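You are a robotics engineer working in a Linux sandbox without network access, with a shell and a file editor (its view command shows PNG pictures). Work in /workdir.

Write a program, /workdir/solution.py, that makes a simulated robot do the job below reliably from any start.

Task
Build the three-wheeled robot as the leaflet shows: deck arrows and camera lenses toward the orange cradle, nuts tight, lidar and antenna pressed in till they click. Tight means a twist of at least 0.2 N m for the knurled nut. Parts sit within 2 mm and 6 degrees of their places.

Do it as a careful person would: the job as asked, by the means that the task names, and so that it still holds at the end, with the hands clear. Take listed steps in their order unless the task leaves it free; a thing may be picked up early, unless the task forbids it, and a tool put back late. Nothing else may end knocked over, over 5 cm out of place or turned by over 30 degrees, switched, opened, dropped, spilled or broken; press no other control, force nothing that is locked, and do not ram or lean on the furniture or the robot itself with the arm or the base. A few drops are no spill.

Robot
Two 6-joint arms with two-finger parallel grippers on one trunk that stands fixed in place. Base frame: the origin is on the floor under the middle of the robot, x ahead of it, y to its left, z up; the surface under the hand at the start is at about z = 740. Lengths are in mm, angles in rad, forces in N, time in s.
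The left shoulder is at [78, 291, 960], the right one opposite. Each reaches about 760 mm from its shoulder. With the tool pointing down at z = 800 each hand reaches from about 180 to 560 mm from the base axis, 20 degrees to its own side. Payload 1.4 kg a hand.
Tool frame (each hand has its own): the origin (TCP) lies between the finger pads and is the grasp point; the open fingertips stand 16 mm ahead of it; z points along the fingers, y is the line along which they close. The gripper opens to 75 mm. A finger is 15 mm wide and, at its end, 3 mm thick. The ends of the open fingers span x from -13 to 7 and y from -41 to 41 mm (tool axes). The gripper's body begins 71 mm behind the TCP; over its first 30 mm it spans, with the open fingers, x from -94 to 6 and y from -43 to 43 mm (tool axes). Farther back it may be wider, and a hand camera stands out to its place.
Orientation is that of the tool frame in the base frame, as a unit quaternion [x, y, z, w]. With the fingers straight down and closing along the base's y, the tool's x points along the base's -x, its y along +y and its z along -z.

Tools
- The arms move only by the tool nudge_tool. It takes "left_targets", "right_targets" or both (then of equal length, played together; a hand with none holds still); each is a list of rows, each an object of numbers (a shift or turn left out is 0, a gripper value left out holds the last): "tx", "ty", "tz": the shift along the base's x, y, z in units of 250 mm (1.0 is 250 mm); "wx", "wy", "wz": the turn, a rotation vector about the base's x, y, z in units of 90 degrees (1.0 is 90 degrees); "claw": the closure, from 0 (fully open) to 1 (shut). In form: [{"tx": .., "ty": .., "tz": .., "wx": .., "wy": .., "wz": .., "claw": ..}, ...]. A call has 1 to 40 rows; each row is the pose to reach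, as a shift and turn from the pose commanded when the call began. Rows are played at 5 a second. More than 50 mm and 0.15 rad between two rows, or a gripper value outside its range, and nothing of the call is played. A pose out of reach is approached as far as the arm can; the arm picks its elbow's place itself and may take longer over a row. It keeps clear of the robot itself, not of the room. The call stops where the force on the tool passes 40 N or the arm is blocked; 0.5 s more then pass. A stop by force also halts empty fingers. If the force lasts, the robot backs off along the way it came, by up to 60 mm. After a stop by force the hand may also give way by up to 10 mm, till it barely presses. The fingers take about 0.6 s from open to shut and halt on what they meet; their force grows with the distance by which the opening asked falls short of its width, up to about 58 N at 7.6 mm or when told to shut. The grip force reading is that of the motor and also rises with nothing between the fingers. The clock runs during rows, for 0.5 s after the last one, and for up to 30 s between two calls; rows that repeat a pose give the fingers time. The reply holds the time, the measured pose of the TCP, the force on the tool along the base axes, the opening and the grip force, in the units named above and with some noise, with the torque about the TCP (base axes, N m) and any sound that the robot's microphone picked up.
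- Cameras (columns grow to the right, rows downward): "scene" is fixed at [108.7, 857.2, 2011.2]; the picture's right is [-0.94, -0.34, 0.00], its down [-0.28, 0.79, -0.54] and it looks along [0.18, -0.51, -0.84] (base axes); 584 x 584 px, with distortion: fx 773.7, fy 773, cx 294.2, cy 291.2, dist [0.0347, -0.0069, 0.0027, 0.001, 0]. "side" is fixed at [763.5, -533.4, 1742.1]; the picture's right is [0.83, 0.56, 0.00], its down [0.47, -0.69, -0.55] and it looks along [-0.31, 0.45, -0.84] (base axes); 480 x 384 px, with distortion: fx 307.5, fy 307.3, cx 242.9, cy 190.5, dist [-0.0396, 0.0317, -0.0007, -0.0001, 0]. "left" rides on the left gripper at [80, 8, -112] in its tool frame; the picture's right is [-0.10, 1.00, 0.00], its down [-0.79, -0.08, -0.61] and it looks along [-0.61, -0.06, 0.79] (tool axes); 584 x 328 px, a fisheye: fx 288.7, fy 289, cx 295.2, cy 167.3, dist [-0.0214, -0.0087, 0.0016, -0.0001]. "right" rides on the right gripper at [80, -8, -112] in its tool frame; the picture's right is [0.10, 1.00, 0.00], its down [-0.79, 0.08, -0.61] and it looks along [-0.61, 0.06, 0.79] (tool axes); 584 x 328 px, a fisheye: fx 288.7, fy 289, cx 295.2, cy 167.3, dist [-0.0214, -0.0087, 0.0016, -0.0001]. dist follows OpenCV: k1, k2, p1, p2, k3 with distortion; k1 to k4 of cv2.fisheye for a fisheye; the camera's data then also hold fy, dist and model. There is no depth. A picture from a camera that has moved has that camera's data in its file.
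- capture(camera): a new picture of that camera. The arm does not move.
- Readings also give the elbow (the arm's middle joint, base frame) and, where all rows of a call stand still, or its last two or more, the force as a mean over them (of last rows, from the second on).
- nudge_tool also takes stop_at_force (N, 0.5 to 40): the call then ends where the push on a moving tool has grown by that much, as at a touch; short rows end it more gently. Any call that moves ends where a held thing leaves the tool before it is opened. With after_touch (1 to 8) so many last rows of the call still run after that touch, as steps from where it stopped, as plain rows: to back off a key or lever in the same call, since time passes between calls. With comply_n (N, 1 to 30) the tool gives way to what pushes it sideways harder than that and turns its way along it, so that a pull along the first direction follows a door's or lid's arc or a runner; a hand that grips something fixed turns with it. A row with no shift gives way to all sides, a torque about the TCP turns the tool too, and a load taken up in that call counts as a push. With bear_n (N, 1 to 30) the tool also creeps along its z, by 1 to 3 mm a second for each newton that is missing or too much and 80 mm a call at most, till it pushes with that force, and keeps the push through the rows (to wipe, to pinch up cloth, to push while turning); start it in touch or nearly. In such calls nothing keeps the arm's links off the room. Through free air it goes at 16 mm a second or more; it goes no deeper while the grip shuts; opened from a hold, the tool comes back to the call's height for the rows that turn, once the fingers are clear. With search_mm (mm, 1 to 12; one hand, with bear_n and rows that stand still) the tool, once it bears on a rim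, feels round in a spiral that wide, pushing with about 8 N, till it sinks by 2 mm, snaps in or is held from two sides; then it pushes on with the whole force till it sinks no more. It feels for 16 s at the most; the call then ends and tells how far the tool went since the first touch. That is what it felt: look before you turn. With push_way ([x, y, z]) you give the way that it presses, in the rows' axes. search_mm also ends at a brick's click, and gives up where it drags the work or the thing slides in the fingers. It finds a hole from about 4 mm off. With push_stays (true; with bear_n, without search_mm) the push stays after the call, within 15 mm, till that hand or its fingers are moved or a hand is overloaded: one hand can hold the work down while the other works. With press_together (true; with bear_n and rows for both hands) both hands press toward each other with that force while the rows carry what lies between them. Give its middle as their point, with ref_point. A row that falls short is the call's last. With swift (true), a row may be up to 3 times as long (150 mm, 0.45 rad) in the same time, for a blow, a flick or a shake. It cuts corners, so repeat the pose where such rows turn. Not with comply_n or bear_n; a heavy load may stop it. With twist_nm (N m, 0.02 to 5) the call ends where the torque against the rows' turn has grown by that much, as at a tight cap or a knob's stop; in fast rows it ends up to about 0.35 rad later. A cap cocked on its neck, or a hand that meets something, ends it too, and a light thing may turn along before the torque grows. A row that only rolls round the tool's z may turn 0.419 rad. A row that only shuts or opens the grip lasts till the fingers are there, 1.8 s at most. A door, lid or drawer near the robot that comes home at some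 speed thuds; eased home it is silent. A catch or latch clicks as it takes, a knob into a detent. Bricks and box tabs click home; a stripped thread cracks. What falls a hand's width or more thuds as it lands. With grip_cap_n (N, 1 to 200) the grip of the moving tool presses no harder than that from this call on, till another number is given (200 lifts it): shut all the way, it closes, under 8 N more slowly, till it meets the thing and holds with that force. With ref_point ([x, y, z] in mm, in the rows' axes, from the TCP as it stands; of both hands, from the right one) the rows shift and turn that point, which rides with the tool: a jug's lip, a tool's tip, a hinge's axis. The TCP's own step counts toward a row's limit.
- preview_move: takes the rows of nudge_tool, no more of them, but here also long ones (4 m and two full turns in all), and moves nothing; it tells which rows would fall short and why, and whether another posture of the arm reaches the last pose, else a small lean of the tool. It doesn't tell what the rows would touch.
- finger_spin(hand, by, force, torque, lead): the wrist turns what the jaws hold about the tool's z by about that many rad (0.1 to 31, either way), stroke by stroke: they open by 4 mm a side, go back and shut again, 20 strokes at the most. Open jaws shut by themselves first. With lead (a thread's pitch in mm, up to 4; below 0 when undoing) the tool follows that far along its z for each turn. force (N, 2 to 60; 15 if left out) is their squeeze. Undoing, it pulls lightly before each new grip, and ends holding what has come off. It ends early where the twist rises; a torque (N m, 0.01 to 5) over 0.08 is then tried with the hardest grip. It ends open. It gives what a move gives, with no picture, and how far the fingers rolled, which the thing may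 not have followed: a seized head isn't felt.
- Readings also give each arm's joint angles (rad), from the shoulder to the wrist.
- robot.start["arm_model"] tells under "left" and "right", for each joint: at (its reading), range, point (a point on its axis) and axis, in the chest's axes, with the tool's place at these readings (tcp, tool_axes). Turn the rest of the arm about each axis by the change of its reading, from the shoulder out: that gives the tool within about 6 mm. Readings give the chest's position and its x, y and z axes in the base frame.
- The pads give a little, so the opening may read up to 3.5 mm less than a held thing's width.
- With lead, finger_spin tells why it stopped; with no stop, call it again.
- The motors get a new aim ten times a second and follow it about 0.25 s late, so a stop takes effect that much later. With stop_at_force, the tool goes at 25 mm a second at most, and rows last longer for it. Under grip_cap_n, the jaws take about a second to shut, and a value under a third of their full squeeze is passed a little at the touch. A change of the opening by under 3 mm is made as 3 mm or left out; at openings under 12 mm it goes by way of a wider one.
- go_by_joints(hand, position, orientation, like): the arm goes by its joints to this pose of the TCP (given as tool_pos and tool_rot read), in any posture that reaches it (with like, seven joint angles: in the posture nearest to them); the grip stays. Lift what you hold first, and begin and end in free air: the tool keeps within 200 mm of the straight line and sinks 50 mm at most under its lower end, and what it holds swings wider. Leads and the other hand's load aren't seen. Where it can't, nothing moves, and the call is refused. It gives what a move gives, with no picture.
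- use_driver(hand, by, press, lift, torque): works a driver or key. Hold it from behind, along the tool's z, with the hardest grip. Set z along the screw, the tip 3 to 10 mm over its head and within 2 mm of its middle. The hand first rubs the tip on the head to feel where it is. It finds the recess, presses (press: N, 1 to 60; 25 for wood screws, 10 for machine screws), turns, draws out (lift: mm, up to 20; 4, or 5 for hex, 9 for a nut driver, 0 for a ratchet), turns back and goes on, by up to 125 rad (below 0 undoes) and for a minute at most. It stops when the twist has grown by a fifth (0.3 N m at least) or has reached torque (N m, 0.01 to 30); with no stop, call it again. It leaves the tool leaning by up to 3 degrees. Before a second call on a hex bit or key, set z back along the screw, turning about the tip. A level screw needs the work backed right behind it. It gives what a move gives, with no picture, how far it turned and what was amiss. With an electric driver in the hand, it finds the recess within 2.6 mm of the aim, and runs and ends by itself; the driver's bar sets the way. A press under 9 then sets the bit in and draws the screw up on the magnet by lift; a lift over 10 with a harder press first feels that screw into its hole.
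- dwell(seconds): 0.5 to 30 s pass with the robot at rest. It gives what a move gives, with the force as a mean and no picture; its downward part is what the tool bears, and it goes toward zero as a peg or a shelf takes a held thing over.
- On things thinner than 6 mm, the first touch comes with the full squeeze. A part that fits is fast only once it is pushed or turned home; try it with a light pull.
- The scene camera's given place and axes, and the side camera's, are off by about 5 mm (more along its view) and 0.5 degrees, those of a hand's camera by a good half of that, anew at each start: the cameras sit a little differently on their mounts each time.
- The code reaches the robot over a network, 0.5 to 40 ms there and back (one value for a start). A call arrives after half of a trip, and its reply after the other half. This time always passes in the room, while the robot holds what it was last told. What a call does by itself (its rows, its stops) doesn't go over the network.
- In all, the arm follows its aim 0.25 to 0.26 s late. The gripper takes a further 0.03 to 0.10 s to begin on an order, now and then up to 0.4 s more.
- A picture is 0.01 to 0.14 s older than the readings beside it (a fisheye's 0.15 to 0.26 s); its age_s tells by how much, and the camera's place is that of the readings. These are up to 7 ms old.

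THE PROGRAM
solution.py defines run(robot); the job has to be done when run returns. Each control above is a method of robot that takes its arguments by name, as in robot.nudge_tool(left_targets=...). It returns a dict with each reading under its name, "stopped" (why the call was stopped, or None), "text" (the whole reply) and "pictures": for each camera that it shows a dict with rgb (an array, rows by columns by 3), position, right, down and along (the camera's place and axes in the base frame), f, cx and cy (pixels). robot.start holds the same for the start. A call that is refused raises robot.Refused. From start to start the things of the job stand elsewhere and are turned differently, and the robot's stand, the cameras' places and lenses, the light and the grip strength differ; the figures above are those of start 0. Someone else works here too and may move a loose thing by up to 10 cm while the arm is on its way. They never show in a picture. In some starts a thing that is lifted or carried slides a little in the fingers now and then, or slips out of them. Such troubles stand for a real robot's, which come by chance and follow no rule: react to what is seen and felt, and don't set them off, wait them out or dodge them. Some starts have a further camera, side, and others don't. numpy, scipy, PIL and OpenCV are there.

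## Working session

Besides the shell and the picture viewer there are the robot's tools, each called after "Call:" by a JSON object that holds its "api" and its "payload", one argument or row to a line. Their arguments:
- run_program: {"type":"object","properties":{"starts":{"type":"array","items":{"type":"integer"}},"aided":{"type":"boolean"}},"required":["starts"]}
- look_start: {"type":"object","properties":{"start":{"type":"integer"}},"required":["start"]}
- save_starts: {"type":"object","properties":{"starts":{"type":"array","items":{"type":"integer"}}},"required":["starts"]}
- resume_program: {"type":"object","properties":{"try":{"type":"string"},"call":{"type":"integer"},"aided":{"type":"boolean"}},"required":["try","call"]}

Start 0 reads:
t: 0.0
left_tool_pos: [298.2, 151.8, 979.3]
left_tool_rot: [0.006, 1.0, 0.002, 0.003]
left_force: [-0.4, 0.9, -0.5]
left_ft_torque: [0.0, 0.0, 0.01]
left_gripper_width: 75.1
left_gripper_force: 0.1
left_joint angles: [0.487, 0.175, 0.0, 1.637, 1.326, 1.576, 0.475]
left_elbow: [118.2, 269.1, 1220.0]
right_tool_pos: [274.1, -448.9, 977.5]
right_tool_rot: [0.008, 1.0, 0.0, -0.007]
right_force: [-1.0, 0.4, 0.5]
right_ft_torque: [-0.01, 0.0, -0.01]
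right_gripper_width: 75.1
right_gripper_force: 0.1
right_joint angles: [-0.522, 0.11, 0.0, 1.721, 1.323, 1.578, -0.506]
right_elbow: [103.3, -323.8, 1222.0]
chest position: [-0.1, 0.1, 960.0]
chest axes: [[1.0, -0.0002, 0.0], [0.0002, 1.0, 0.0], [0.0, 0.0, 1.0]]
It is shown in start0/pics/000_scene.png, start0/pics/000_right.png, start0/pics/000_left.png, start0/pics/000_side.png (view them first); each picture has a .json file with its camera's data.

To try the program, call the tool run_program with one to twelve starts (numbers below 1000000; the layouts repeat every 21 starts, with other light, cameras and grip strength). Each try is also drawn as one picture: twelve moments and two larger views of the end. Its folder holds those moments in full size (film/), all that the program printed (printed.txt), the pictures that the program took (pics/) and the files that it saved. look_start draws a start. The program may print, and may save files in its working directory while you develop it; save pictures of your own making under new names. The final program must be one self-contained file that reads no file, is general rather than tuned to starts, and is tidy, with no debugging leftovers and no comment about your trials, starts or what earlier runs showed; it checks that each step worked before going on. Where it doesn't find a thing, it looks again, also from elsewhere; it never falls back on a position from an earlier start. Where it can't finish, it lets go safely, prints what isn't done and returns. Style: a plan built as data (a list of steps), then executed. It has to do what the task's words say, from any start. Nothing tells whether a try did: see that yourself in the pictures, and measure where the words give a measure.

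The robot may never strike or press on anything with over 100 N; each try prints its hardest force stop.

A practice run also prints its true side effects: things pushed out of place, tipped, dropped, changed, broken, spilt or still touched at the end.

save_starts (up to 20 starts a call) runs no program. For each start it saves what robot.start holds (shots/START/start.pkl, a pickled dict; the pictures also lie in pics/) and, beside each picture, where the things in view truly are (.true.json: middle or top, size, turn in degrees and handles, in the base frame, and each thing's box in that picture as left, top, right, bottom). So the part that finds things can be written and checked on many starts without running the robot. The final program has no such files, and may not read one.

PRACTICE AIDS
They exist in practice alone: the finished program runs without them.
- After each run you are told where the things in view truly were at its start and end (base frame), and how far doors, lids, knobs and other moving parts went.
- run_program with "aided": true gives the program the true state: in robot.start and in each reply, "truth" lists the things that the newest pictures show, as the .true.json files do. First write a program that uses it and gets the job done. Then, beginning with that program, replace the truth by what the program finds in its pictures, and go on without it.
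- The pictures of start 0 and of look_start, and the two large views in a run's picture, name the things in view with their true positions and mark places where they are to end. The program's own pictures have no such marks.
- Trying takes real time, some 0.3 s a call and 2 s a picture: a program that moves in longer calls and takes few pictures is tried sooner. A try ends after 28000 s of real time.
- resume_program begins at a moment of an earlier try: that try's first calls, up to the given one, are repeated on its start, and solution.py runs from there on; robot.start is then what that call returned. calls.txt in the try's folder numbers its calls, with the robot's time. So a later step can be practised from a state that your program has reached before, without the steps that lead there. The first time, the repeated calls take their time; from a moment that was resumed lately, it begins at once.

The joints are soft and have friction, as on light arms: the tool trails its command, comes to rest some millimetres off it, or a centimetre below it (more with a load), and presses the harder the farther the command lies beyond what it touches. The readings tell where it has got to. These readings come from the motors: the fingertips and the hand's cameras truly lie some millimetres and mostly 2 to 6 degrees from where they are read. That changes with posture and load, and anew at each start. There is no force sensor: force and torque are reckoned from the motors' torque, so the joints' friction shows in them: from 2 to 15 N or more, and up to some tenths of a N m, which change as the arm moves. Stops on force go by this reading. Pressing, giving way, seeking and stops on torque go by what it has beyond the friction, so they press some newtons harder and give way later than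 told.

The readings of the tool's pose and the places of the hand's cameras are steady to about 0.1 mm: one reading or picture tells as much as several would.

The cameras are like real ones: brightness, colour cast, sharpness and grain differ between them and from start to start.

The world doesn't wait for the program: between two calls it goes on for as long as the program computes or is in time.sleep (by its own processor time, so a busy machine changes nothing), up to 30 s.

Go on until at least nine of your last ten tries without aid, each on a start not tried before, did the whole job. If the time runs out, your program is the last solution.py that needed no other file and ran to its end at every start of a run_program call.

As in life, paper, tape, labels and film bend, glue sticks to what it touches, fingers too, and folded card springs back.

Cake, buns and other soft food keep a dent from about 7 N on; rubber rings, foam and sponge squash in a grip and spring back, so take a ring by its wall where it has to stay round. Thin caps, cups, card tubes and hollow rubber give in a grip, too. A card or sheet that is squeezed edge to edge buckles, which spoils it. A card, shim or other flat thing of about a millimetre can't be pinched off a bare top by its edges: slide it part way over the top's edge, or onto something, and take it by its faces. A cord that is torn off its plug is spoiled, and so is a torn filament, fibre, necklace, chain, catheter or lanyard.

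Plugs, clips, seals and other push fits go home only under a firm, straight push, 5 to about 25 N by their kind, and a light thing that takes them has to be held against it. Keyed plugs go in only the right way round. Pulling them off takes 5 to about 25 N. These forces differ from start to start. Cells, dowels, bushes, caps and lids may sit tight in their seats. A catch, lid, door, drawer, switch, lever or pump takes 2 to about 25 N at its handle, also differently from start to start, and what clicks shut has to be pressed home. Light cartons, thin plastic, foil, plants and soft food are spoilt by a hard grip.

```bash
cd /workdir; ls -laR . | head -60; cat start0/pics/*.json | head -150; nproc; free -g; python3 -V; pip list 2>/dev/null
```

```text
.:
total 16
drwxr-xr-x  4 agent agent 4096 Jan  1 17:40 .
drwxr-xr-x 22 root  root  4096 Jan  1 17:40 ..
drwxr-xr-x  2 agent agent 4096 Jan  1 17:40 pics
drwxr-xr-x  3 agent agent 4096 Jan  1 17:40 start0

./pics:
total 8
drwxr-xr-x 2 agent agent 4096 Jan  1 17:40 .
drwxr-xr-x 4 agent agent 4096 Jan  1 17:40 ..

./start0:
total 12
drwxr-xr-x 3 agent agent 4096 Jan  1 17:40 .
drwxr-xr-x 4 agent agent 4096 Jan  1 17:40 ..
drwxr-xr-x 2 agent agent 4096 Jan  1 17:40 pics

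./start0/pics:
total 1296
drwxr-xr-x 2 agent agent   4096 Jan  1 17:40 .
drwxr-xr-x 3 agent agent   4096 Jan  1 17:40 ..
-rw-r--r-- 1 agent agent    275 Jan  1  1970 000_left.json
-rw-r--r-- 1 agent agent 284421 Jan  1  1970 000_left.png
-rw-r--r-- 1 agent agent    274 Jan  1  1970 000_right.json
-rw-r--r-- 1 agent agent 252386 Jan  1  1970 000_right.png
-rw-r--r-- 1 agent agent    274 Jan  1  1970 000_scene.json
-rw-r--r-- 1 agent agent 457728 Jan  1  1970 000_scene.png
-rw-r--r-- 1 agent agent    275 Jan  1  1970 000_side.json
-rw-r--r-- 1 agent agent 299080 Jan  1  1970 000_side.png
{"position": [217.8, 159.6, 1091.0], "right": [0.1097, 0.9939, 0.0047], "down": [0.7834, -0.0894, 0.6151], "along": [0.6117, -0.0638, -0.7885], "f": 288.7, "cx": 295.2, "cy": 167.3, "fy": 289.0, "dist": [-0.0214, -0.0087, 0.0016, -0.0001], "model": "fisheye", "age_s": 0.179}{"position": [194.8, -455.5, 1090.9], "right": [-0.0808, 0.9968, 0.0025], "down": [0.797, 0.0631, 0.6006], "along": [0.5985, 0.0505, -0.7995], "f": 288.7, "cx": 295.2, "cy": 167.3, "fy": 289.0, "dist": [-0.0214, -0.0087, 0.0016, -0.0001], "model": "fisheye", "age_s": 0.169}{"position": [108.7, 857.2, 2011.2], "right": [-0.9415, -0.3369, 0.0], "down": [-0.2833, 0.7916, -0.5415], "along": [0.1824, -0.5098, -0.8407], "f": 773.7, "cx": 294.2, "cy": 291.2, "fy": 773.0, "dist": [0.0347, -0.0069, 0.0027, 0.001, 0], "model": "radial", "age_s": 0.048}{"position": [763.5, -533.4, 1742.1], "right": [0.8269, 0.5623, 0.0], "down": [0.4713, -0.6931, -0.5454], "along": [-0.3067, 0.451, -0.8382], "f": 307.5, "cx": 242.9, "cy": 190.5, "fy": 307.3, "dist": [-0.0396, 0.0317, -0.0007, -0.0001, 0], "model": "radial", "age_s": 0.058}2
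               total        used        free      shared  buff/cache   available
Mem:               3           0           3           0           0           3
Swap:              0           0           0
Python 3.13.15
```

View /workdir/start0/pics/000_scene.png

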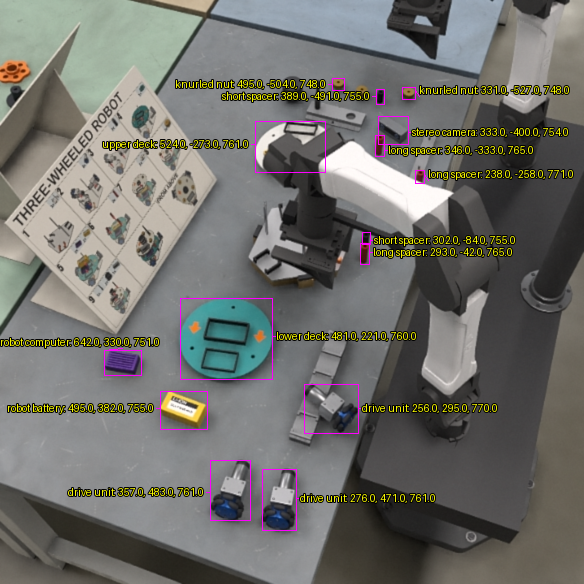

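View /workdir/start0/pics/000_right.png

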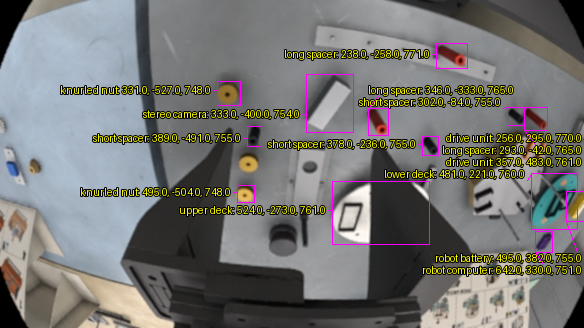

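View /workdir/start0/pics/000_left.png

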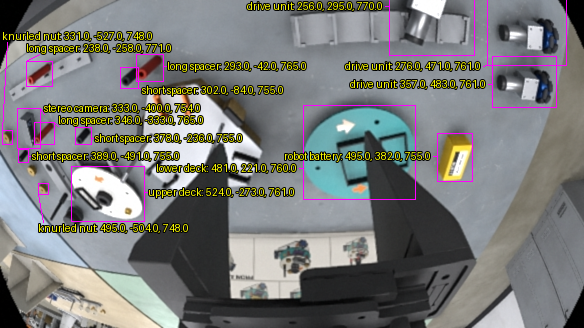

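View /workdir/start0/pics/000_side.png

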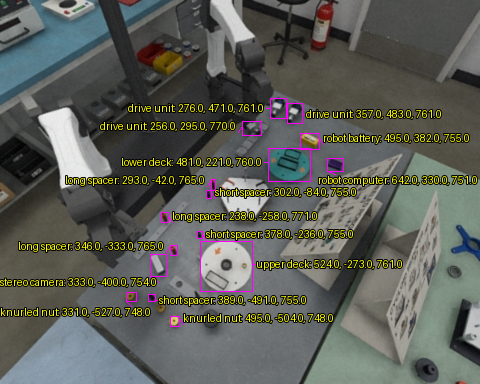

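Call:
{"api": "save_starts", "payload": {
  "starts": [0,1,2,3,4,5,6,7,8,9,10,11,12,13,14,15,16,17,18,19]
}}

```text
shots/0: start.pkl, pics/000_scene.true.json, pics/000_right.true.json, pics/000_left.true.json, pics/000_side.true.json
shots/1: start.pkl, pics/000_scene.true.json, pics/000_right.true.json, pics/000_left.true.json, pics/000_side.true.json
shots/2: start.pkl, pics/000_scene.true.json, pics/000_right.true.json, pics/000_left.true.json, pics/000_side.true.json
shots/3: start.pkl, pics/000_scene.true.json, pics/000_right.true.json, pics/000_left.true.json, pics/000_side.true.json
shots/4: start.pkl, pics/000_scene.true.json, pics/000_right.true.json, pics/000_left.true.json, pics/000_side.true.json
shots/5: start.pkl, pics/000_scene.true.json, pics/000_right.true.json, pics/000_left.true.json, pics/000_side.true.json
shots/6: start.pkl, pics/000_scene.true.json, pics/000_right.true.json, pics/000_left.true.json, pics/000_side.true.json
shots/7: start.pkl, pics/000_scene.true.json, pics/000_right.true.json, pics/000_left.true.json, pics/000_side.true.json
shots/8: start.pkl, pics/000_scene.true.json, pics/000_right.true.json, pics/000_left.true.json, pics/000_side.true.json
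shots/9: start.pkl, pics/000_scene.true.json, pics/000_right.true.json, pics/000_left.true.json, pics/000_side.true.json
shots/10: start.pkl, pics/000_scene.true.json, pics/000_right.true.json, pics/000_left.true.json, pics/000_side.true.json
shots/11: start.pkl, pics/000_scene.true.json, pics/000_right.true.json, pics/000_left.true.json, pics/000_side.true.json
shots/12: start.pkl, pics/000_scene.true.json, pics/000_right.true.json, pics/000_left.true.json, pics/000_side.true.json
shots/13: start.pkl, pics/000_scene.true.json, pics/000_right.true.json, pics/000_left.true.json, pics/000_side.true.json
shots/14: start.pkl, pics/000_scene.true.json, pics/000_right.true.json, pics/000_left.true.json, pics/000_side.true.json
shots/15: start.pkl, pics/000_scene.true.json, pics/000_right.true.json, pics/000_left.true.json, pics/000_side.true.json
shots/16: start.pkl, pics/000_scene.true.json, pics/000_right.true.json, pics/000_left.true.json, pics/000_side.true.json
shots/17: start.pkl, pics/000_scene.true.json, pics/000_right.true.json, pics/000_left.true.json, pics/000_side.true.json
shots/18: start.pkl, pics/000_scene.true.json, pics/000_right.true.json, pics/000_left.true.json, pics/000_side.true.json
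shots/19: start.pkl, pics/000_scene.true.json, pics/000_right.true.json, pics/000_left.true.json, pics/000_side.true.json
```

```bash
cd /workdir; ls -R shots/0; for c in scene right left side; do echo == $c; cat shots/0/pics/000_$c.true.json; echo; done; python3 -c "
import pickle
d=pickle.load(open('shots/0/start.pkl','rb'))
for k,v in d.items():
    if k=='pictures':
        for c,p in v.items(): print(c,{a:(b if a!='rgb' else b.shape) for a,b in p.items()})
    else: print(k,repr(v))
"
```

```text
shots/0:
pics
start.pkl

shots/0/pics:
000_left.json
000_left.png
000_left.true.json
000_right.json
000_right.png
000_right.true.json
000_scene.json
000_scene.png
000_scene.true.json
000_side.json
000_side.png
000_side.true.json
== scene
{"time_s": 0.0, "things": [{"name": "drive unit", "centre": [276.0, 471.0, 761.0], "size": [93.0, 54.0, 54.0], "yaw": 98.0, "tilt": 11, "foot_top_z": [725.0, 797.0], "box": [262, 469, 296, 530]}, {"name": "drive unit", "centre": [357.0, 483.0, 761.0], "size": [93.0, 54.0, 54.0], "yaw": 94.0, "tilt": 11, "foot_top_z": [725.0, 797.0], "box": [210, 460, 250, 520]}, {"name": "drive unit", "centre": [256.0, 295.0, 770.0], "size": [93.0, 54.0, 54.0], "yaw": 160.0, "tilt": 12, "foot_top_z": [735.0, 806.0], "box": [304, 384, 358, 433]}, {"name": "short spacer", "centre": [378.0, -236.0, 755.0], "size": [15.0, 15.0, 30.0], "yaw": -61.0, "tilt": 0, "foot_top_z": [740.0, 770.0]}, {"name": "short spacer", "centre": [302.0, -84.0, 755.0], "size": [15.0, 15.0, 30.0], "yaw": 15.0, "tilt": 0, "foot_top_z": [740.0, 770.0], "box": [362, 232, 370, 244]}, {"name": "short spacer", "centre": [389.0, -491.0, 755.0], "size": [15.0, 15.0, 30.0], "yaw": 90.0, "tilt": 0, "foot_top_z": [740.0, 770.0], "box": [376, 89, 384, 104]}, {"name": "long spacer", "centre": [346.0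, -333.0, 765.0], "size": [15.0, 15.0, 50.0], "yaw": -145.0, "tilt": 0, "foot_top_z": [740.0, 790.0], "box": [375, 135, 384, 156]}, {"name": "long spacer", "centre": [238.0, -258.0, 771.0], "size": [15.0, 15.0, 50.0], "yaw": 46.0, "tilt": 0, "foot_top_z": [746.0, 796.0], "box": [415, 170, 424, 183]}, {"name": "long spacer", "centre": [293.0, -42.0, 765.0], "size": [15.0, 15.0, 50.0], "yaw": 30.0, "tilt": 0, "foot_top_z": [740.0, 790.0], "box": [360, 243, 369, 264]}, {"name": "lower deck", "centre": [481.0, 221.0, 760.0], "size": [172.0, 172.0, 17.0], "yaw": -170.0, "tilt": 0, "foot_top_z": [752.0, 769.0], "box": [180, 298, 272, 379]}, {"name": "upper deck", "centre": [524.0, -273.0, 761.0], "size": [172.0, 172.0, 18.0], "yaw": 4.0, "tilt": 8, "foot_top_z": [739.0, 782.0], "box": [255, 121, 325, 172]}, {"name": "robot battery", "centre": [495.0, 382.0, 755.0], "size": [72.0, 36.0, 30.0], "yaw": 178.0, "tilt": 0, "foot_top_z": [740.0, 770.0], "box": [160, 391, 207, 429]}, {"name": "robot computer", "centre": [642.0, 330.0, 751.0], "size": [56.0, 34.0, 22.0], "yaw": -171.0, "tilt": 0, "foot_top_z": [740.0, 762.0], "box": [104, 350, 141, 375]}, {"name": "stereo camera", "centre": [333.0, -400.0, 754.0], "size": [66.0, 24.0, 28.0], "yaw": 155.0, "tilt": 0, "foot_top_z": [740.0, 768.0], "box": [378, 116, 408, 144]}, {"name": "knurled nut", "centre": [495.0, -504.0, 748.0], "size": [27.0, 27.0, 17.0], "yaw": 130.0, "tilt": 0, "foot_top_z": [740.0, 757.0], "box": [332, 78, 344, 90]}, {"name": "knurled nut", "centre": [331.0, -527.0, 748.0], "size": [27.0, 27.0, 17.0], "yaw": -50.0, "tilt": 0, "foot_top_z": [740.0, 757.0], "box": [402, 87, 415, 99]}]}
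== right
{"time_s": 0.0, "things": [{"name": "drive unit", "centre": [276.0, 471.0, 761.0], "size": [93.0, 54.0, 54.0], "yaw": 98.0, "tilt": 11, "foot_top_z": [725.0, 797.0]}, {"name": "drive unit", "centre": [357.0, 483.0, 761.0], "size": [93.0, 54.0, 54.0], "yaw": 94.0, "tilt": 11, "foot_top_z": [725.0, 797.0], "box": [602, 162, 610, 177]}, {"name": "drive unit", "centre": [256.0, 295.0, 770.0], "size": [93.0, 54.0, 54.0], "yaw": 160.0, "tilt": 12, "foot_top_z": [735.0, 806.0], "box": [595, 110, 610, 151]}, {"name": "short spacer", "centre": [378.0, -236.0, 755.0], "size": [15.0, 15.0, 30.0], "yaw": -61.0, "tilt": 0, "foot_top_z": [740.0, 770.0], "box": [422, 136, 438, 155]}, {"name": "short spacer", "centre": [302.0, -84.0, 755.0], "size": [15.0, 15.0, 30.0], "yaw": 15.0, "tilt": 0, "foot_top_z": [740.0, 770.0], "box": [507, 107, 524, 125]}, {"name": "short spacer", "centre": [389.0, -491.0, 755.0], "size": [15.0, 15.0, 30.0], "yaw": 90.0, "tilt": 0, "foot_top_z": [740.0, 770.0], "box": [247, 126, 261, 146]}, {"name": "long spacer", "centre": [346.0, -333.0, 765.0], "size": [15.0, 15.0, 50.0], "yaw": -145.0, "tilt": 0, "foot_top_z": [740.0, 790.0], "box": [368, 108, 388, 135]}, {"name": "long spacer", "centre": [238.0, -258.0, 771.0], "size": [15.0, 15.0, 50.0], "yaw": 46.0, "tilt": 0, "foot_top_z": [746.0, 796.0], "box": [436, 43, 467, 68]}, {"name": "long spacer", "centre": [293.0, -42.0, 765.0], "size": [15.0, 15.0, 50.0], "yaw": 30.0, "tilt": 0, "foot_top_z": [740.0, 790.0], "box": [524, 107, 547, 130]}, {"name": "lower deck", "centre": [481.0, 221.0, 760.0], "size": [172.0, 172.0, 17.0], "yaw": -170.0, "tilt": 0, "foot_top_z": [752.0, 769.0], "box": [531, 173, 577, 229]}, {"name": "upper deck", "centre": [524.0, -273.0, 761.0], "size": [172.0, 172.0, 18.0], "yaw":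 4.0, "tilt": 8, "foot_top_z": [739.0, 782.0], "box": [332, 181, 429, 244]}, {"name": "robot battery", "centre": [495.0, 382.0, 755.0], "size": [72.0, 36.0, 30.0], "yaw": 178.0, "tilt": 0, "foot_top_z": [740.0, 770.0], "box": [566, 191, 589, 221]}, {"name": "robot computer", "centre": [642.0, 330.0, 751.0], "size": [56.0, 34.0, 22.0], "yaw": -171.0, "tilt": 0, "foot_top_z": [740.0, 762.0], "box": [535, 231, 552, 252]}, {"name": "stereo camera", "centre": [333.0, -400.0, 754.0], "size": [66.0, 24.0, 28.0], "yaw": 155.0, "tilt": 0, "foot_top_z": [740.0, 768.0], "box": [306, 74, 353, 132]}, {"name": "knurled nut", "centre": [495.0, -504.0, 748.0], "size": [27.0, 27.0, 17.0], "yaw": 130.0, "tilt": 0, "foot_top_z": [740.0, 757.0], "box": [237, 185, 254, 202]}, {"name": "knurled nut", "centre": [331.0, -527.0, 748.0], "size": [27.0, 27.0, 17.0], "yaw": -50.0, "tilt": 0, "foot_top_z": [740.0, 757.0], "box": [217, 81, 240, 105]}]}
== left
{"time_s": 0.0, "things": [{"name": "drive unit", "centre": [276.0, 471.0, 761.0], "size": [93.0, 54.0, 54.0], "yaw": 98.0, "tilt": 11, "foot_top_z": [725.0, 797.0], "box": [487, -7, 566, 65]}, {"name": "drive unit", "centre": [357.0, 483.0, 761.0], "size": [93.0, 54.0, 54.0], "yaw": 94.0, "tilt": 11, "foot_top_z": [725.0, 797.0], "box": [492, 56, 556, 107]}, {"name": "drive unit", "centre": [256.0, 295.0, 770.0], "size": [93.0, 54.0, 54.0], "yaw": 160.0, "tilt": 12, "foot_top_z": [735.0, 806.0], "box": [389, -42, 474, 55]}, {"name": "short spacer", "centre": [378.0, -236.0, 755.0], "size": [15.0, 15.0, 30.0], "yaw": -61.0, "tilt": 0, "foot_top_z": [740.0, 770.0], "box": [75, 127, 91, 144]}, {"name": "short spacer", "centre": [302.0, -84.0, 755.0], "size": [15.0, 15.0, 30.0], "yaw": 15.0, "tilt": 0, "foot_top_z": [740.0, 770.0], "box": [120, 67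, 138, 88]}, {"name": "short spacer", "centre": [389.0, -491.0, 755.0], "size": [15.0, 15.0, 30.0], "yaw": 90.0, "tilt": 0, "foot_top_z": [740.0, 770.0], "box": [18, 149, 28, 162]}, {"name": "long spacer", "centre": [346.0, -333.0, 765.0], "size": [15.0, 15.0, 50.0], "yaw": -145.0, "tilt": 0, "foot_top_z": [740.0, 790.0], "box": [34, 122, 54, 144]}, {"name": "long spacer", "centre": [238.0, -258.0, 771.0], "size": [15.0, 15.0, 50.0], "yaw": 46.0, "tilt": 0, "foot_top_z": [746.0, 796.0], "box": [26, 61, 52, 86]}, {"name": "long spacer", "centre": [293.0, -42.0, 765.0], "size": [15.0, 15.0, 50.0], "yaw": 30.0, "tilt": 0, "foot_top_z": [740.0, 790.0], "box": [136, 54, 163, 81]}, {"name": "lower deck", "centre": [481.0, 221.0, 760.0], "size": [172.0, 172.0, 17.0], "yaw": -170.0, "tilt": 0, "foot_top_z": [752.0, 769.0], "box": [303, 105, 415, 199]}, {"name": "upper deck", "centre": [524.0, -273.0, 761.0], "size": [172.0, 172.0, 18.0], "yaw": 4.0, "tilt": 8, "foot_top_z": [739.0, 782.0], "box": [71, 166, 144, 221]}, {"name": "robot battery", "centre": [495.0, 382.0, 755.0], "size": [72.0, 36.0, 30.0], "yaw": 178.0, "tilt": 0, "foot_top_z": [740.0, 770.0], "box": [437, 133, 472, 181]}, {"name": "robot computer", "centre": [642.0, 330.0, 751.0], "size": [56.0, 34.0, 22.0], "yaw": -171.0, "tilt": 0, "foot_top_z": [740.0, 762.0]}, {"name": "stereo camera", "centre": [333.0, -400.0, 754.0], "size": [66.0, 24.0, 28.0], "yaw": 155.0, "tilt": 0, "foot_top_z": [740.0, 768.0], "box": [17, 108, 40, 148]}, {"name": "knurled nut", "centre": [495.0, -504.0, 748.0], "size": [27.0, 27.0, 17.0], "yaw": 130.0, "tilt": 0, "foot_top_z": [740.0, 757.0], "box": [38, 183, 48, 194]}, {"name": "knurled nut", "centre": [331.0, -527.0, 748.0], "size": [27.0, 27.0, 17.0], "yaw": -50.0, "tilt": 0, "foot_top_z":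 [740.0, 757.0], "box": [2, 130, 12, 144]}]}
== side
{"time_s": 0.0, "things": [{"name": "drive unit", "centre": [276.0, 471.0, 761.0], "size": [93.0, 54.0, 54.0], "yaw": 98.0, "tilt": 11, "foot_top_z": [725.0, 797.0], "box": [270, 98, 286, 118]}, {"name": "drive unit", "centre": [357.0, 483.0, 761.0], "size": [93.0, 54.0, 54.0], "yaw": 94.0, "tilt": 11, "foot_top_z": [725.0, 797.0], "box": [287, 103, 302, 123]}, {"name": "drive unit", "centre": [256.0, 295.0, 770.0], "size": [93.0, 54.0, 54.0], "yaw": 160.0, "tilt": 12, "foot_top_z": [735.0, 806.0], "box": [242, 121, 261, 135]}, {"name": "short spacer", "centre": [378.0, -236.0, 755.0], "size": [15.0, 15.0, 30.0], "yaw": -61.0, "tilt": 0, "foot_top_z": [740.0, 770.0], "box": [197, 231, 202, 238]}, {"name": "short spacer", "centre": [302.0, -84.0, 755.0], "size": [15.0, 15.0, 30.0], "yaw": 15.0, "tilt": 0, "foot_top_z": [740.0, 770.0], "box": [206, 190, 211, 198]}, {"name": "short spacer", "centre": [389.0, -491.0, 755.0], "size": [15.0, 15.0, 30.0], "yaw": 90.0, "tilt": 0, "foot_top_z": [740.0, 770.0], "box": [148, 294, 155, 301]}, {"name": "long spacer", "centre": [346.0, -333.0, 765.0], "size": [15.0, 15.0, 50.0], "yaw": -145.0, "tilt": 0, "foot_top_z": [740.0, 790.0], "box": [170, 245, 177, 255]}, {"name": "long spacer", "centre": [238.0, -258.0, 771.0], "size": [15.0, 15.0, 50.0], "yaw": 46.0, "tilt": 0, "foot_top_z": [746.0, 796.0], "box": [161, 212, 168, 222]}, {"name": "long spacer", "centre": [293.0, -42.0, 765.0], "size": [15.0, 15.0, 50.0], "yaw": 30.0, "tilt": 0, "foot_top_z": [740.0, 790.0], "box": [211, 179, 215, 190]}, {"name": "lower deck", "centre": [481.0, 221.0, 760.0], "size": [172.0, 172.0, 17.0], "yaw": -170.0, "tilt": 0, "foot_top_z": [752.0, 769.0], "box": [268, 148, 310, 181]}, {"name": "upper deck",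 "centre": [524.0, -273.0, 761.0], "size": [172.0, 172.0, 18.0], "yaw": 4.0, "tilt": 8, "foot_top_z": [739.0, 782.0], "box": [200, 241, 252, 291]}, {"name": "robot battery", "centre": [495.0, 382.0, 755.0], "size": [72.0, 36.0, 30.0], "yaw": 178.0, "tilt": 0, "foot_top_z": [740.0, 770.0], "box": [300, 133, 319, 149]}, {"name": "robot computer", "centre": [642.0, 330.0, 751.0], "size": [56.0, 34.0, 22.0], "yaw": -171.0, "tilt": 0, "foot_top_z": [740.0, 762.0], "box": [327, 158, 343, 171]}, {"name": "stereo camera", "centre": [333.0, -400.0, 754.0], "size": [66.0, 24.0, 28.0], "yaw": 155.0, "tilt": 0, "foot_top_z": [740.0, 768.0], "box": [150, 254, 166, 276]}, {"name": "knurled nut", "centre": [495.0, -504.0, 748.0], "size": [27.0, 27.0, 17.0], "yaw": 130.0, "tilt": 0, "foot_top_z": [740.0, 757.0], "box": [170, 316, 179, 326]}, {"name": "knurled nut", "centre": [331.0, -527.0, 748.0], "size": [27.0, 27.0, 17.0], "yaw": -50.0, "tilt": 0, "foot_top_z": [740.0, 757.0], "box": [126, 292, 136, 301]}]}
stopped None
text 't: 0.0\nleft_tool_pos: [298.2, 151.8, 979.3]\nleft_tool_rot: [0.006, 1.0, 0.002, 0.003]\nleft_force: [-0.4, 0.9, -0.5]\nleft_ft_torque: [0.0, 0.0, 0.01]\nleft_gripper_width: 75.1\nleft_gripper_force: 0.1\nleft_joint angles: [0.487, 0.175, 0.0, 1.637, 1.326, 1.576, 0.475]\nleft_elbow: [118.2, 269.1, 1220.0]\nright_tool_pos: [274.1, -448.9, 977.5]\nright_tool_rot: [0.008, 1.0, 0.0, -0.007]\nright_force: [-1.0, 0.4, 0.5]\nright_ft_torque: [-0.01, 0.0, -0.01]\nright_gripper_width: 75.1\nright_gripper_force: 0.1\nright_joint angles: [-0.522, 0.11, 0.0, 1.721, 1.323, 1.578, -0.506]\nright_elbow: [103.3, -323.8, 1222.0]\nchest position: [-0.1, 0.1, 960.0]\nchest axes: [[1.0, -0.0002, 0.0], [0.0002, 1.0, 0.0], [0.0, 0.0, 1.0]]'
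t 0.0
left_tool_pos [298.2, 151.8, 979.3]
left_tool_rot [0.006, 1.0, 0.002, 0.003]
left_force [-0.4, 0.9, -0.5]
left_ft_torque [0.0, 0.0, 0.01]
left_gripper_width 75.1
left_gripper_force 0.1
left_joint angles [0.487, 0.175, 0.0, 1.637, 1.326, 1.576, 0.475]
left_elbow [118.2, 269.1, 1220.0]
right_tool_pos [274.1, -448.9, 977.5]
right_tool_rot [0.008, 1.0, 0.0, -0.007]
right_force [-1.0, 0.4, 0.5]
right_ft_torque [-0.01, 0.0, -0.01]
right_gripper_width 75.1
right_gripper_force 0.1
right_joint angles [-0.522, 0.11, 0.0, 1.721, 1.323, 1.578, -0.506]
right_elbow [103.3, -323.8, 1222.0]
chest position [-0.1, 0.1, 960.0]
chest axes [[1.0, -0.0002, 0.0], [0.0002, 1.0, 0.0], [0.0, 0.0, 1.0]]
scene {'position': array([ 108.7,  857.2, 2011.2]), 'right': array([-0.9415, -0.3369,  0.    ]), 'down': array([-0.2833,  0.7916, -0.5415]), 'along': array([ 0.1824, -0.5098, -0.8407]), 'f': 773.7, 'cx': 294.2, 'cy': 291.2, 'fy': 773.0, 'dist': array([ 0.0347, -0.0069,  0.0027,  0.001 ,  0.    ]), 'model': 'radial', 'age_s': 0.048, 'rgb': (584, 584, 3)}
right {'position': array([ 194.8, -455.5, 1090.9]), 'right': array([-0.0808,  0.9968,  0.0025]), 'down': array([0.797 , 0.0631, 0.6006]), 'along': array([ 0.5985,  0.0505, -0.7995]), 'f': 288.7, 'cx': 295.2, 'cy': 167.3, 'fy': 289.0, 'dist': array([-0.0214, -0.0087,  0.0016, -0.0001]), 'model': 'fisheye', 'age_s': 0.169, 'rgb': (328, 584, 3)}
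left {'position': array([ 217.8,  159.6, 1091. ]), 'right': array([0.1097, 0.9939, 0.0047]), 'down': array([ 0.7834, -0.0894,  0.6151]), 'along': array([ 0.6117, -0.0638, -0.7885]), 'f': 288.7, 'cx': 295.2, 'cy': 167.3, 'fy': 289.0, 'dist': array([-0.0214, -0.0087,  0.0016, -0.0001]), 'model': 'fisheye', 'age_s': 0.179, 'rgb': (328, 584, 3)}
side {'position': array([ 763.5, -533.4, 1742.1]), 'right': array([0.8269, 0.5623, 0.    ]), 'down': array([ 0.4713, -0.6931, -0.5454]), 'along': array([-0.3067,  0.451 , -0.8382]), 'f': 307.5, 'cx': 242.9, 'cy': 190.5, 'fy': 307.3, 'dist': array([-0.0396,  0.0317, -0.0007, -0.0001,  0.    ]), 'model': 'radial', 'age_s': 0.058, 'rgb': (384, 480, 3)}
arm_model {'left': {'at': [0.48712, 0.17506, 0.0, 1.6366, 1.3268, 1.57586, 0.4756], 'range': [[-2.58309, 3.01942], [-1.53589, 2.05949], [0.0, 0.0], [0.03491, 3.05433], [-1.53589, 1.53589], [0.03491, 3.10669], [-2.05949, 2.05949]], 'point': [[60.0, 300.0, -40.9], [77.7, 290.6, 0.0], [77.7, 290.6, 0.0], [118.3, 269.1, 260.0], [341.2, 151.0, 259.8], [376.3, 132.5, 185.9], [341.6, 151.1, 150.5]], 'axis': [[0.0, 0.0, -1.0], [0.468, 0.8837, 0.0], [0.0, 0.0, 0.0], [0.468, 0.8837, 0.0], [0.468, 0.8837, 0.0], [0.8837, -0.468, 0.003], [-0.005, -0.003, 1.0]], 'slides': [False, False, False, False, False, False, False], 'tcp': [298.3, 152.0, 19.2], 'tool_axes': [[-0.9999, 0.0115, -0.005], [0.0115, 0.9999, 0.0031], [0.005, 0.003, -1.0]]}, 'right': {'at': [-0.52133, 0.11048, 0.0, 1.72037, 1.32279, 1.5776, -0.50545], 'range': [[-2.58309, 3.01942], [-1.53589, 2.05949], [0.0, 0.0], [0.03491, 3.05433], [-1.53589, 1.53589], [0.03491, 3.10669], [-2.05949, 2.05949]], 'point': [[60.0, -300.0, -40.9], [77.4, -309.9, 0.0], [77.4, -309.9, 0.0], [102.6, -324.4, 262.4], [321.3, -450.0, 257.4], [354.8, -469.3, 182.9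], [320.0, -449.6, 148.1]], 'axis': [[0.0, 0.0, 1.0], [0.498, 0.8672, 0.0], [0.0, 0.0, 0.0], [0.498, 0.8672, 0.0], [0.498, 0.8672, 0.0], [-0.8671, 0.498, 0.0121], [-0.0138, 0.0001, -0.9999]], 'slides': [False, False, False, False, False, False, False], 'tcp': [274.2, -448.9, 17.7], 'tool_axes': [[-0.9998, 0.0157, 0.0138], [0.0157, 0.9999, -0.0001], [-0.0138, 0.0001, -0.9999]]}}
```

Call:
{"api": "save_starts", "payload": {
  "starts": [20,21,22,23,24,25,26,27,28,29,30,31,32,33,34,35,36,37,38,39]
}}

```text
shots/20: start.pkl, pics/000_scene.true.json, pics/000_right.true.json, pics/000_left.true.json, pics/000_side.true.json
shots/21: start.pkl, pics/000_scene.true.json, pics/000_right.true.json, pics/000_left.true.json, pics/000_side.true.json
shots/22: start.pkl, pics/000_scene.true.json, pics/000_right.true.json, pics/000_left.true.json, pics/000_side.true.json
shots/23: start.pkl, pics/000_scene.true.json, pics/000_right.true.json, pics/000_left.true.json, pics/000_side.true.json
shots/24: start.pkl, pics/000_scene.true.json, pics/000_right.true.json, pics/000_left.true.json, pics/000_side.true.json
shots/25: start.pkl, pics/000_scene.true.json, pics/000_right.true.json, pics/000_left.true.json, pics/000_side.true.json
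shots/26: start.pkl, pics/000_scene.true.json, pics/000_right.true.json, pics/000_left.true.json, pics/000_side.true.json
shots/27: start.pkl, pics/000_scene.true.json, pics/000_right.true.json, pics/000_left.true.json, pics/000_side.true.json
shots/28: start.pkl, pics/000_scene.true.json, pics/000_right.true.json, pics/000_left.true.json, pics/000_side.true.json
shots/29: start.pkl, pics/000_scene.true.json, pics/000_right.true.json, pics/000_left.true.json, pics/000_side.true.json
shots/30: start.pkl, pics/000_scene.true.json, pics/000_right.true.json, pics/000_left.true.json, pics/000_side.true.json
shots/31: start.pkl, pics/000_scene.true.json, pics/000_right.true.json, pics/000_left.true.json, pics/000_side.true.json
shots/32: start.pkl, pics/000_scene.true.json, pics/000_right.true.json, pics/000_left.true.json, pics/000_side.true.json
shots/33: start.pkl, pics/000_scene.true.json, pics/000_right.true.json, pics/000_left.true.json, pics/000_side.true.json
shots/34: start.pkl, pics/000_scene.true.json, pics/000_right.true.json, pics/000_left.true.json, pics/000_side.true.json
shots/35: start.pkl, pics/000_scene.true.json, pics/000_right.true.json, pics/000_left.true.json, pics/000_side.true.json
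shots/36: start.pkl, pics/000_scene.true.json, pics/000_right.true.json, pics/000_left.true.json, pics/000_side.true.json
shots/37: start.pkl, pics/000_scene.true.json, pics/000_right.true.json, pics/000_left.true.json, pics/000_side.true.json
shots/38: start.pkl, pics/000_scene.true.json, pics/000_right.true.json, pics/000_left.true.json, pics/000_side.true.json
shots/39: start.pkl, pics/000_scene.true.json, pics/000_right.true.json, pics/000_left.true.json, pics/000_side.true.json
```

```bash
cd /workdir; mkdir -p tmp; cat > tmp/mont.py <<'E'
import pickle,numpy as np,cv2,sys
from PIL import Image
def load(i): return pickle.load(open(f'/workdir/shots/{i}/start.pkl','rb'))
if __name__=='__main__':
    ims=[load(i)['pictures']['scene']['rgb'] for i in range(24)]
    for k in range(4):
        sub=ims[k*6:k*6+6]
        m=np.vstack([np.hstack(sub[:3]),np.hstack(sub[3:])])
        Image.fromarray(m).save(f'tmp/m{k}.png')
    for i in range(40):
        d=load(i); print(i,list(d['pictures']),d['pictures']['scene']['position'],d['pictures']['scene']['f'],d['left_tool_pos'],d['right_tool_pos'],d['chest position'], d['pictures']['left']['f'],d['pictures']['left']['rgb'].shape)
E
python3 tmp/mont.py
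```

```text
0 ['scene', 'right', 'left', 'side'] [ 108.7  857.2 2011.2] 773.7 [298.2, 151.8, 979.3] [274.1, -448.9, 977.5] [-0.1, 0.1, 960.0] 288.7 (328, 584, 3)
1 ['scene', 'right', 'left', 'side'] [ 221.8  853.3 1484. ] 572.9 [264.8, 68.5, 980.1] [335.2, -206.8, 980.0] [-0.1, -0.0, 960.0] 288.7 (328, 584, 3)
2 ['scene', 'right', 'left', 'side'] [ 579.7  765.8 1495.4] 500.5 [293.3, 154.3, 980.5] [270.8, -443.7, 976.0] [-0.0, 0.1, 960.0] 288.7 (328, 584, 3)
3 ['scene', 'right', 'left', 'side'] [ 766.9 -982.6 1849.9] 692.3 [267.1, 63.1, 980.8] [246.0, -484.1, 977.7] [0.2, 0.0, 960.1] 288.7 (328, 584, 3)
4 ['scene', 'right', 'left', 'side'] [1096.4 -574.1 1520.1] 426.9 [301.7, 137.8, 980.2] [261.0, -462.9, 1021.1] [-0.0, 0.0, 960.1] 288.7 (328, 584, 3)
5 ['scene', 'right', 'left', 'side'] [1038.8 -198.9 1772.8] 463.2 [290.8, 162.3, 981.1] [265.0, -462.7, 1006.1] [-0.2, -0.2, 960.1] 288.7 (328, 584, 3)
6 ['scene', 'right', 'left', 'side'] [ 619.6  889.4 1510.9] 528.0 [295.7, 149.6, 980.3] [278.0, -440.6, 977.0] [-0.0, -0.1, 960.0] 288.7 (328, 584, 3)
7 ['scene', 'right', 'left', 'side'] [ 567.   737.1 1454.9] 536.9 [262.5, 79.8, 980.7] [227.1, -501.7, 980.1] [0.1, 0.1, 959.8] 288.7 (328, 584, 3)
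8 ['scene', 'right', 'left', 'side'] [ 790.7 -867.7 1891.6] 657.0 [308.9, 127.0, 980.4] [270.9, -452.9, 1007.9] [-0.1, 0.1, 959.8] 288.7 (328, 584, 3)
9 ['scene', 'right', 'left', 'side'] [ 770.8 -697.4 1619.8] 488.4 [317.6, 112.2, 980.0] [243.7, -487.9, 977.3] [0.0, -0.0, 960.2] 288.7 (328, 584, 3)
10 ['scene', 'right', 'left', 'side'] [1255.6  589.9 1856.5] 623.2 [304.0, 127.9, 980.5] [272.4, -452.3, 977.5] [-0.0, -0.0, 960.0] 288.7 (328, 584, 3)
11 ['scene', 'right', 'left', 'side'] [ -83.7 -825.8 1954.9] 692.3 [289.8, 170.7, 1020.2] [280.2, -436.0, 1018.8] [0.0, -0.1, 960.0] 288.7 (328, 584, 3)
12 ['scene', 'right', 'left', 'side'] [ -18.6 -693.2 2012.7] 656.0 [274.0, 442.6, 978.4] [303.8, -137.0, 1015.0] [0.0, -0.0, 960.0] 288.7 (328, 584, 3)
13 ['scene', 'right', 'left', 'side'] [  72.7 1175.4 1709.5] 780.3 [293.1, 157.9, 980.0] [274.6, -448.3, 977.7] [-0.1, -0.2, 960.1] 288.7 (328, 584, 3)
14 ['scene', 'right', 'left', 'side'] [-252.8  711.8 1950.7] 765.5 [311.2, 119.8, 979.9] [272.5, -449.9, 977.0] [-0.0, 0.1, 960.0] 288.7 (328, 584, 3)
15 ['scene', 'right', 'left', 'side'] [ 621.4 -629.8 1643.5] 498.3 [306.3, 130.8, 981.8] [261.4, -462.2, 1007.4] [0.0, -0.0, 960.1] 288.7 (328, 584, 3)
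16 ['scene', 'right', 'left', 'side'] [  856.5 -1004.2  1745.4] 664.4 [305.2, 136.7, 980.6] [257.6, -468.2, 976.9] [0.0, -0.1, 960.0] 288.7 (328, 584, 3)
17 ['scene', 'right', 'left', 'side'] [1043.  -315.4 1594.2] 492.8 [295.9, 153.6, 979.6] [278.7, -432.5, 975.9] [-0.3, 0.2, 959.9] 288.7 (328, 584, 3)
18 ['scene', 'right', 'left', 'side'] [ -255.1 -1345.5  1947. ] 780.3 [311.3, 120.5, 979.9] [247.9, -480.2, 978.0] [0.1, -0.0, 960.1] 288.7 (328, 584, 3)
19 ['scene', 'right', 'left', 'side'] [ 813.9 -775.6 1347.6] 565.5 [332.4, 211.9, 980.5] [280.3, -429.1, 977.7] [-0.0, 0.1, 960.0] 288.7 (328, 584, 3)
20 ['scene', 'right', 'left', 'side'] [ 956.7 -686.5 1507.7] 454.7 [257.8, 465.1, 1003.3] [269.4, -459.3, 977.1] [0.0, -0.1, 959.9] 288.7 (328, 584, 3)
21 ['scene', 'right', 'left', 'side'] [-222.5 -933.3 1813. ] 779.8 [307.9, 132.3, 979.5] [274.0, -447.8, 978.0] [-0.1, 0.1, 960.1] 288.7 (328, 584, 3)
22 ['scene', 'right', 'left', 'side'] [ 247.8 -628.1 1738.5] 445.9 [266.6, 61.0, 980.8] [247.3, -482.6, 976.6] [0.3, 0.0, 960.2] 288.7 (328, 584, 3)
23 ['scene', 'right', 'left', 'side'] [1501.6  216.9 1702.2] 652.1 [287.2, 168.4, 979.8] [271.8, -444.2, 976.0] [0.0, -0.0, 959.9] 288.7 (328, 584, 3)
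24 ['scene', 'right', 'left', 'side'] [ 608.4 -826.9 1529.1] 500.2 [315.1, 112.0, 979.8] [246.0, -484.3, 977.6] [0.0, 0.0, 960.1] 288.7 (328, 584, 3)
25 ['scene', 'right', 'left', 'side'] [-288.2 -960.7 1750.2] 760.7 [300.7, 144.9, 1005.6] [301.9, -136.6, 979.8] [0.3, 0.1, 959.9] 288.7 (328, 584, 3)
26 ['scene', 'right', 'left', 'side'] [-296.5  569.4 1963.8] 649.7 [316.7, 106.9, 981.8] [261.3, -459.9, 978.0] [-0.2, 0.1, 959.9] 288.7 (328, 584, 3)
27 ['scene', 'right', 'left', 'side'] [1052.3 -240.5 1717.2] 440.8 [329.0, 216.4, 979.9] [279.0, -439.8, 1008.0] [0.1, 0.0, 959.9] 288.7 (328, 584, 3)
28 ['scene', 'right', 'left', 'side'] [ -84.8 -856.1 1926.1] 703.5 [287.4, 418.9, 978.4] [335.5, -210.4, 979.3] [-0.1, 0.1, 960.1] 288.7 (328, 584, 3)
29 ['scene', 'right', 'left', 'side'] [ 952.  -329.7 1711.1] 434.3 [304.8, 131.9, 1005.2] [269.3, -452.9, 976.4] [-0.2, -0.0, 959.9] 288.7 (328, 584, 3)
30 ['scene', 'right', 'left', 'side'] [ 315.2  -38.3 1944.1] 511.2 [309.1, 124.8, 1005.2] [295.8, -150.7, 979.7] [-0.1, -0.1, 959.9] 288.7 (328, 584, 3)
31 ['scene', 'right', 'left', 'side'] [ 158.4 -464.5 1730.9] 518.9 [289.2, 161.5, 979.1] [270.4, -449.9, 976.4] [0.1, 0.2, 959.9] 288.7 (328, 584, 3)
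32 ['scene', 'right', 'left', 'side'] [  75.5 -643.  1691.2] 502.1 [328.1, 223.7, 979.2] [279.3, -435.4, 998.7] [-0.1, 0.0, 959.9] 288.7 (328, 584, 3)
33 ['scene', 'right', 'left', 'side'] [ 635.7 -722.  1480.5] 539.7 [261.3, 72.0, 1025.2] [245.4, -477.4, 1021.6] [0.0, 0.1, 960.0] 288.7 (328, 584, 3)
34 ['scene', 'right', 'left', 'side'] [ 952.  -579.4 1521.4] 450.2 [290.3, 163.4, 979.8] [273.6, -447.8, 977.8] [-0.2, 0.0, 960.0] 288.7 (328, 584, 3)
35 ['scene', 'right', 'left', 'side'] [ 912.9 -475.5 1653.6] 532.1 [305.3, 132.4, 979.7] [270.8, -448.2, 976.7] [0.1, 0.0, 960.0] 288.7 (328, 584, 3)
36 ['scene', 'right', 'left', 'side'] [  16.9  891.5 1430.9] 618.3 [299.9, 147.5, 1007.3] [293.8, -162.8, 1009.7] [-0.0, 0.1, 959.9] 288.7 (328, 584, 3)
37 ['scene', 'right', 'left', 'side'] [ 638.8 -994.4 1843.4] 677.0 [251.5, 102.0, 1028.1] [257.5, -467.8, 977.0] [0.1, 0.0, 960.0] 288.7 (328, 584, 3)
38 ['scene', 'right', 'left', 'side'] [ 845.5 -902.5 1789.1] 673.8 [322.9, 225.8, 979.8] [281.2, -435.5, 977.4] [-0.1, 0.1, 960.0] 288.7 (328, 584, 3)
39 ['scene', 'right', 'left', 'side'] [ 724.6 -785.7 1585.4] 540.5 [263.2, 79.1, 1023.5] [248.9, -481.4, 977.0] [0.1, 0.2, 960.0] 288.7 (328, 584, 3)
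```

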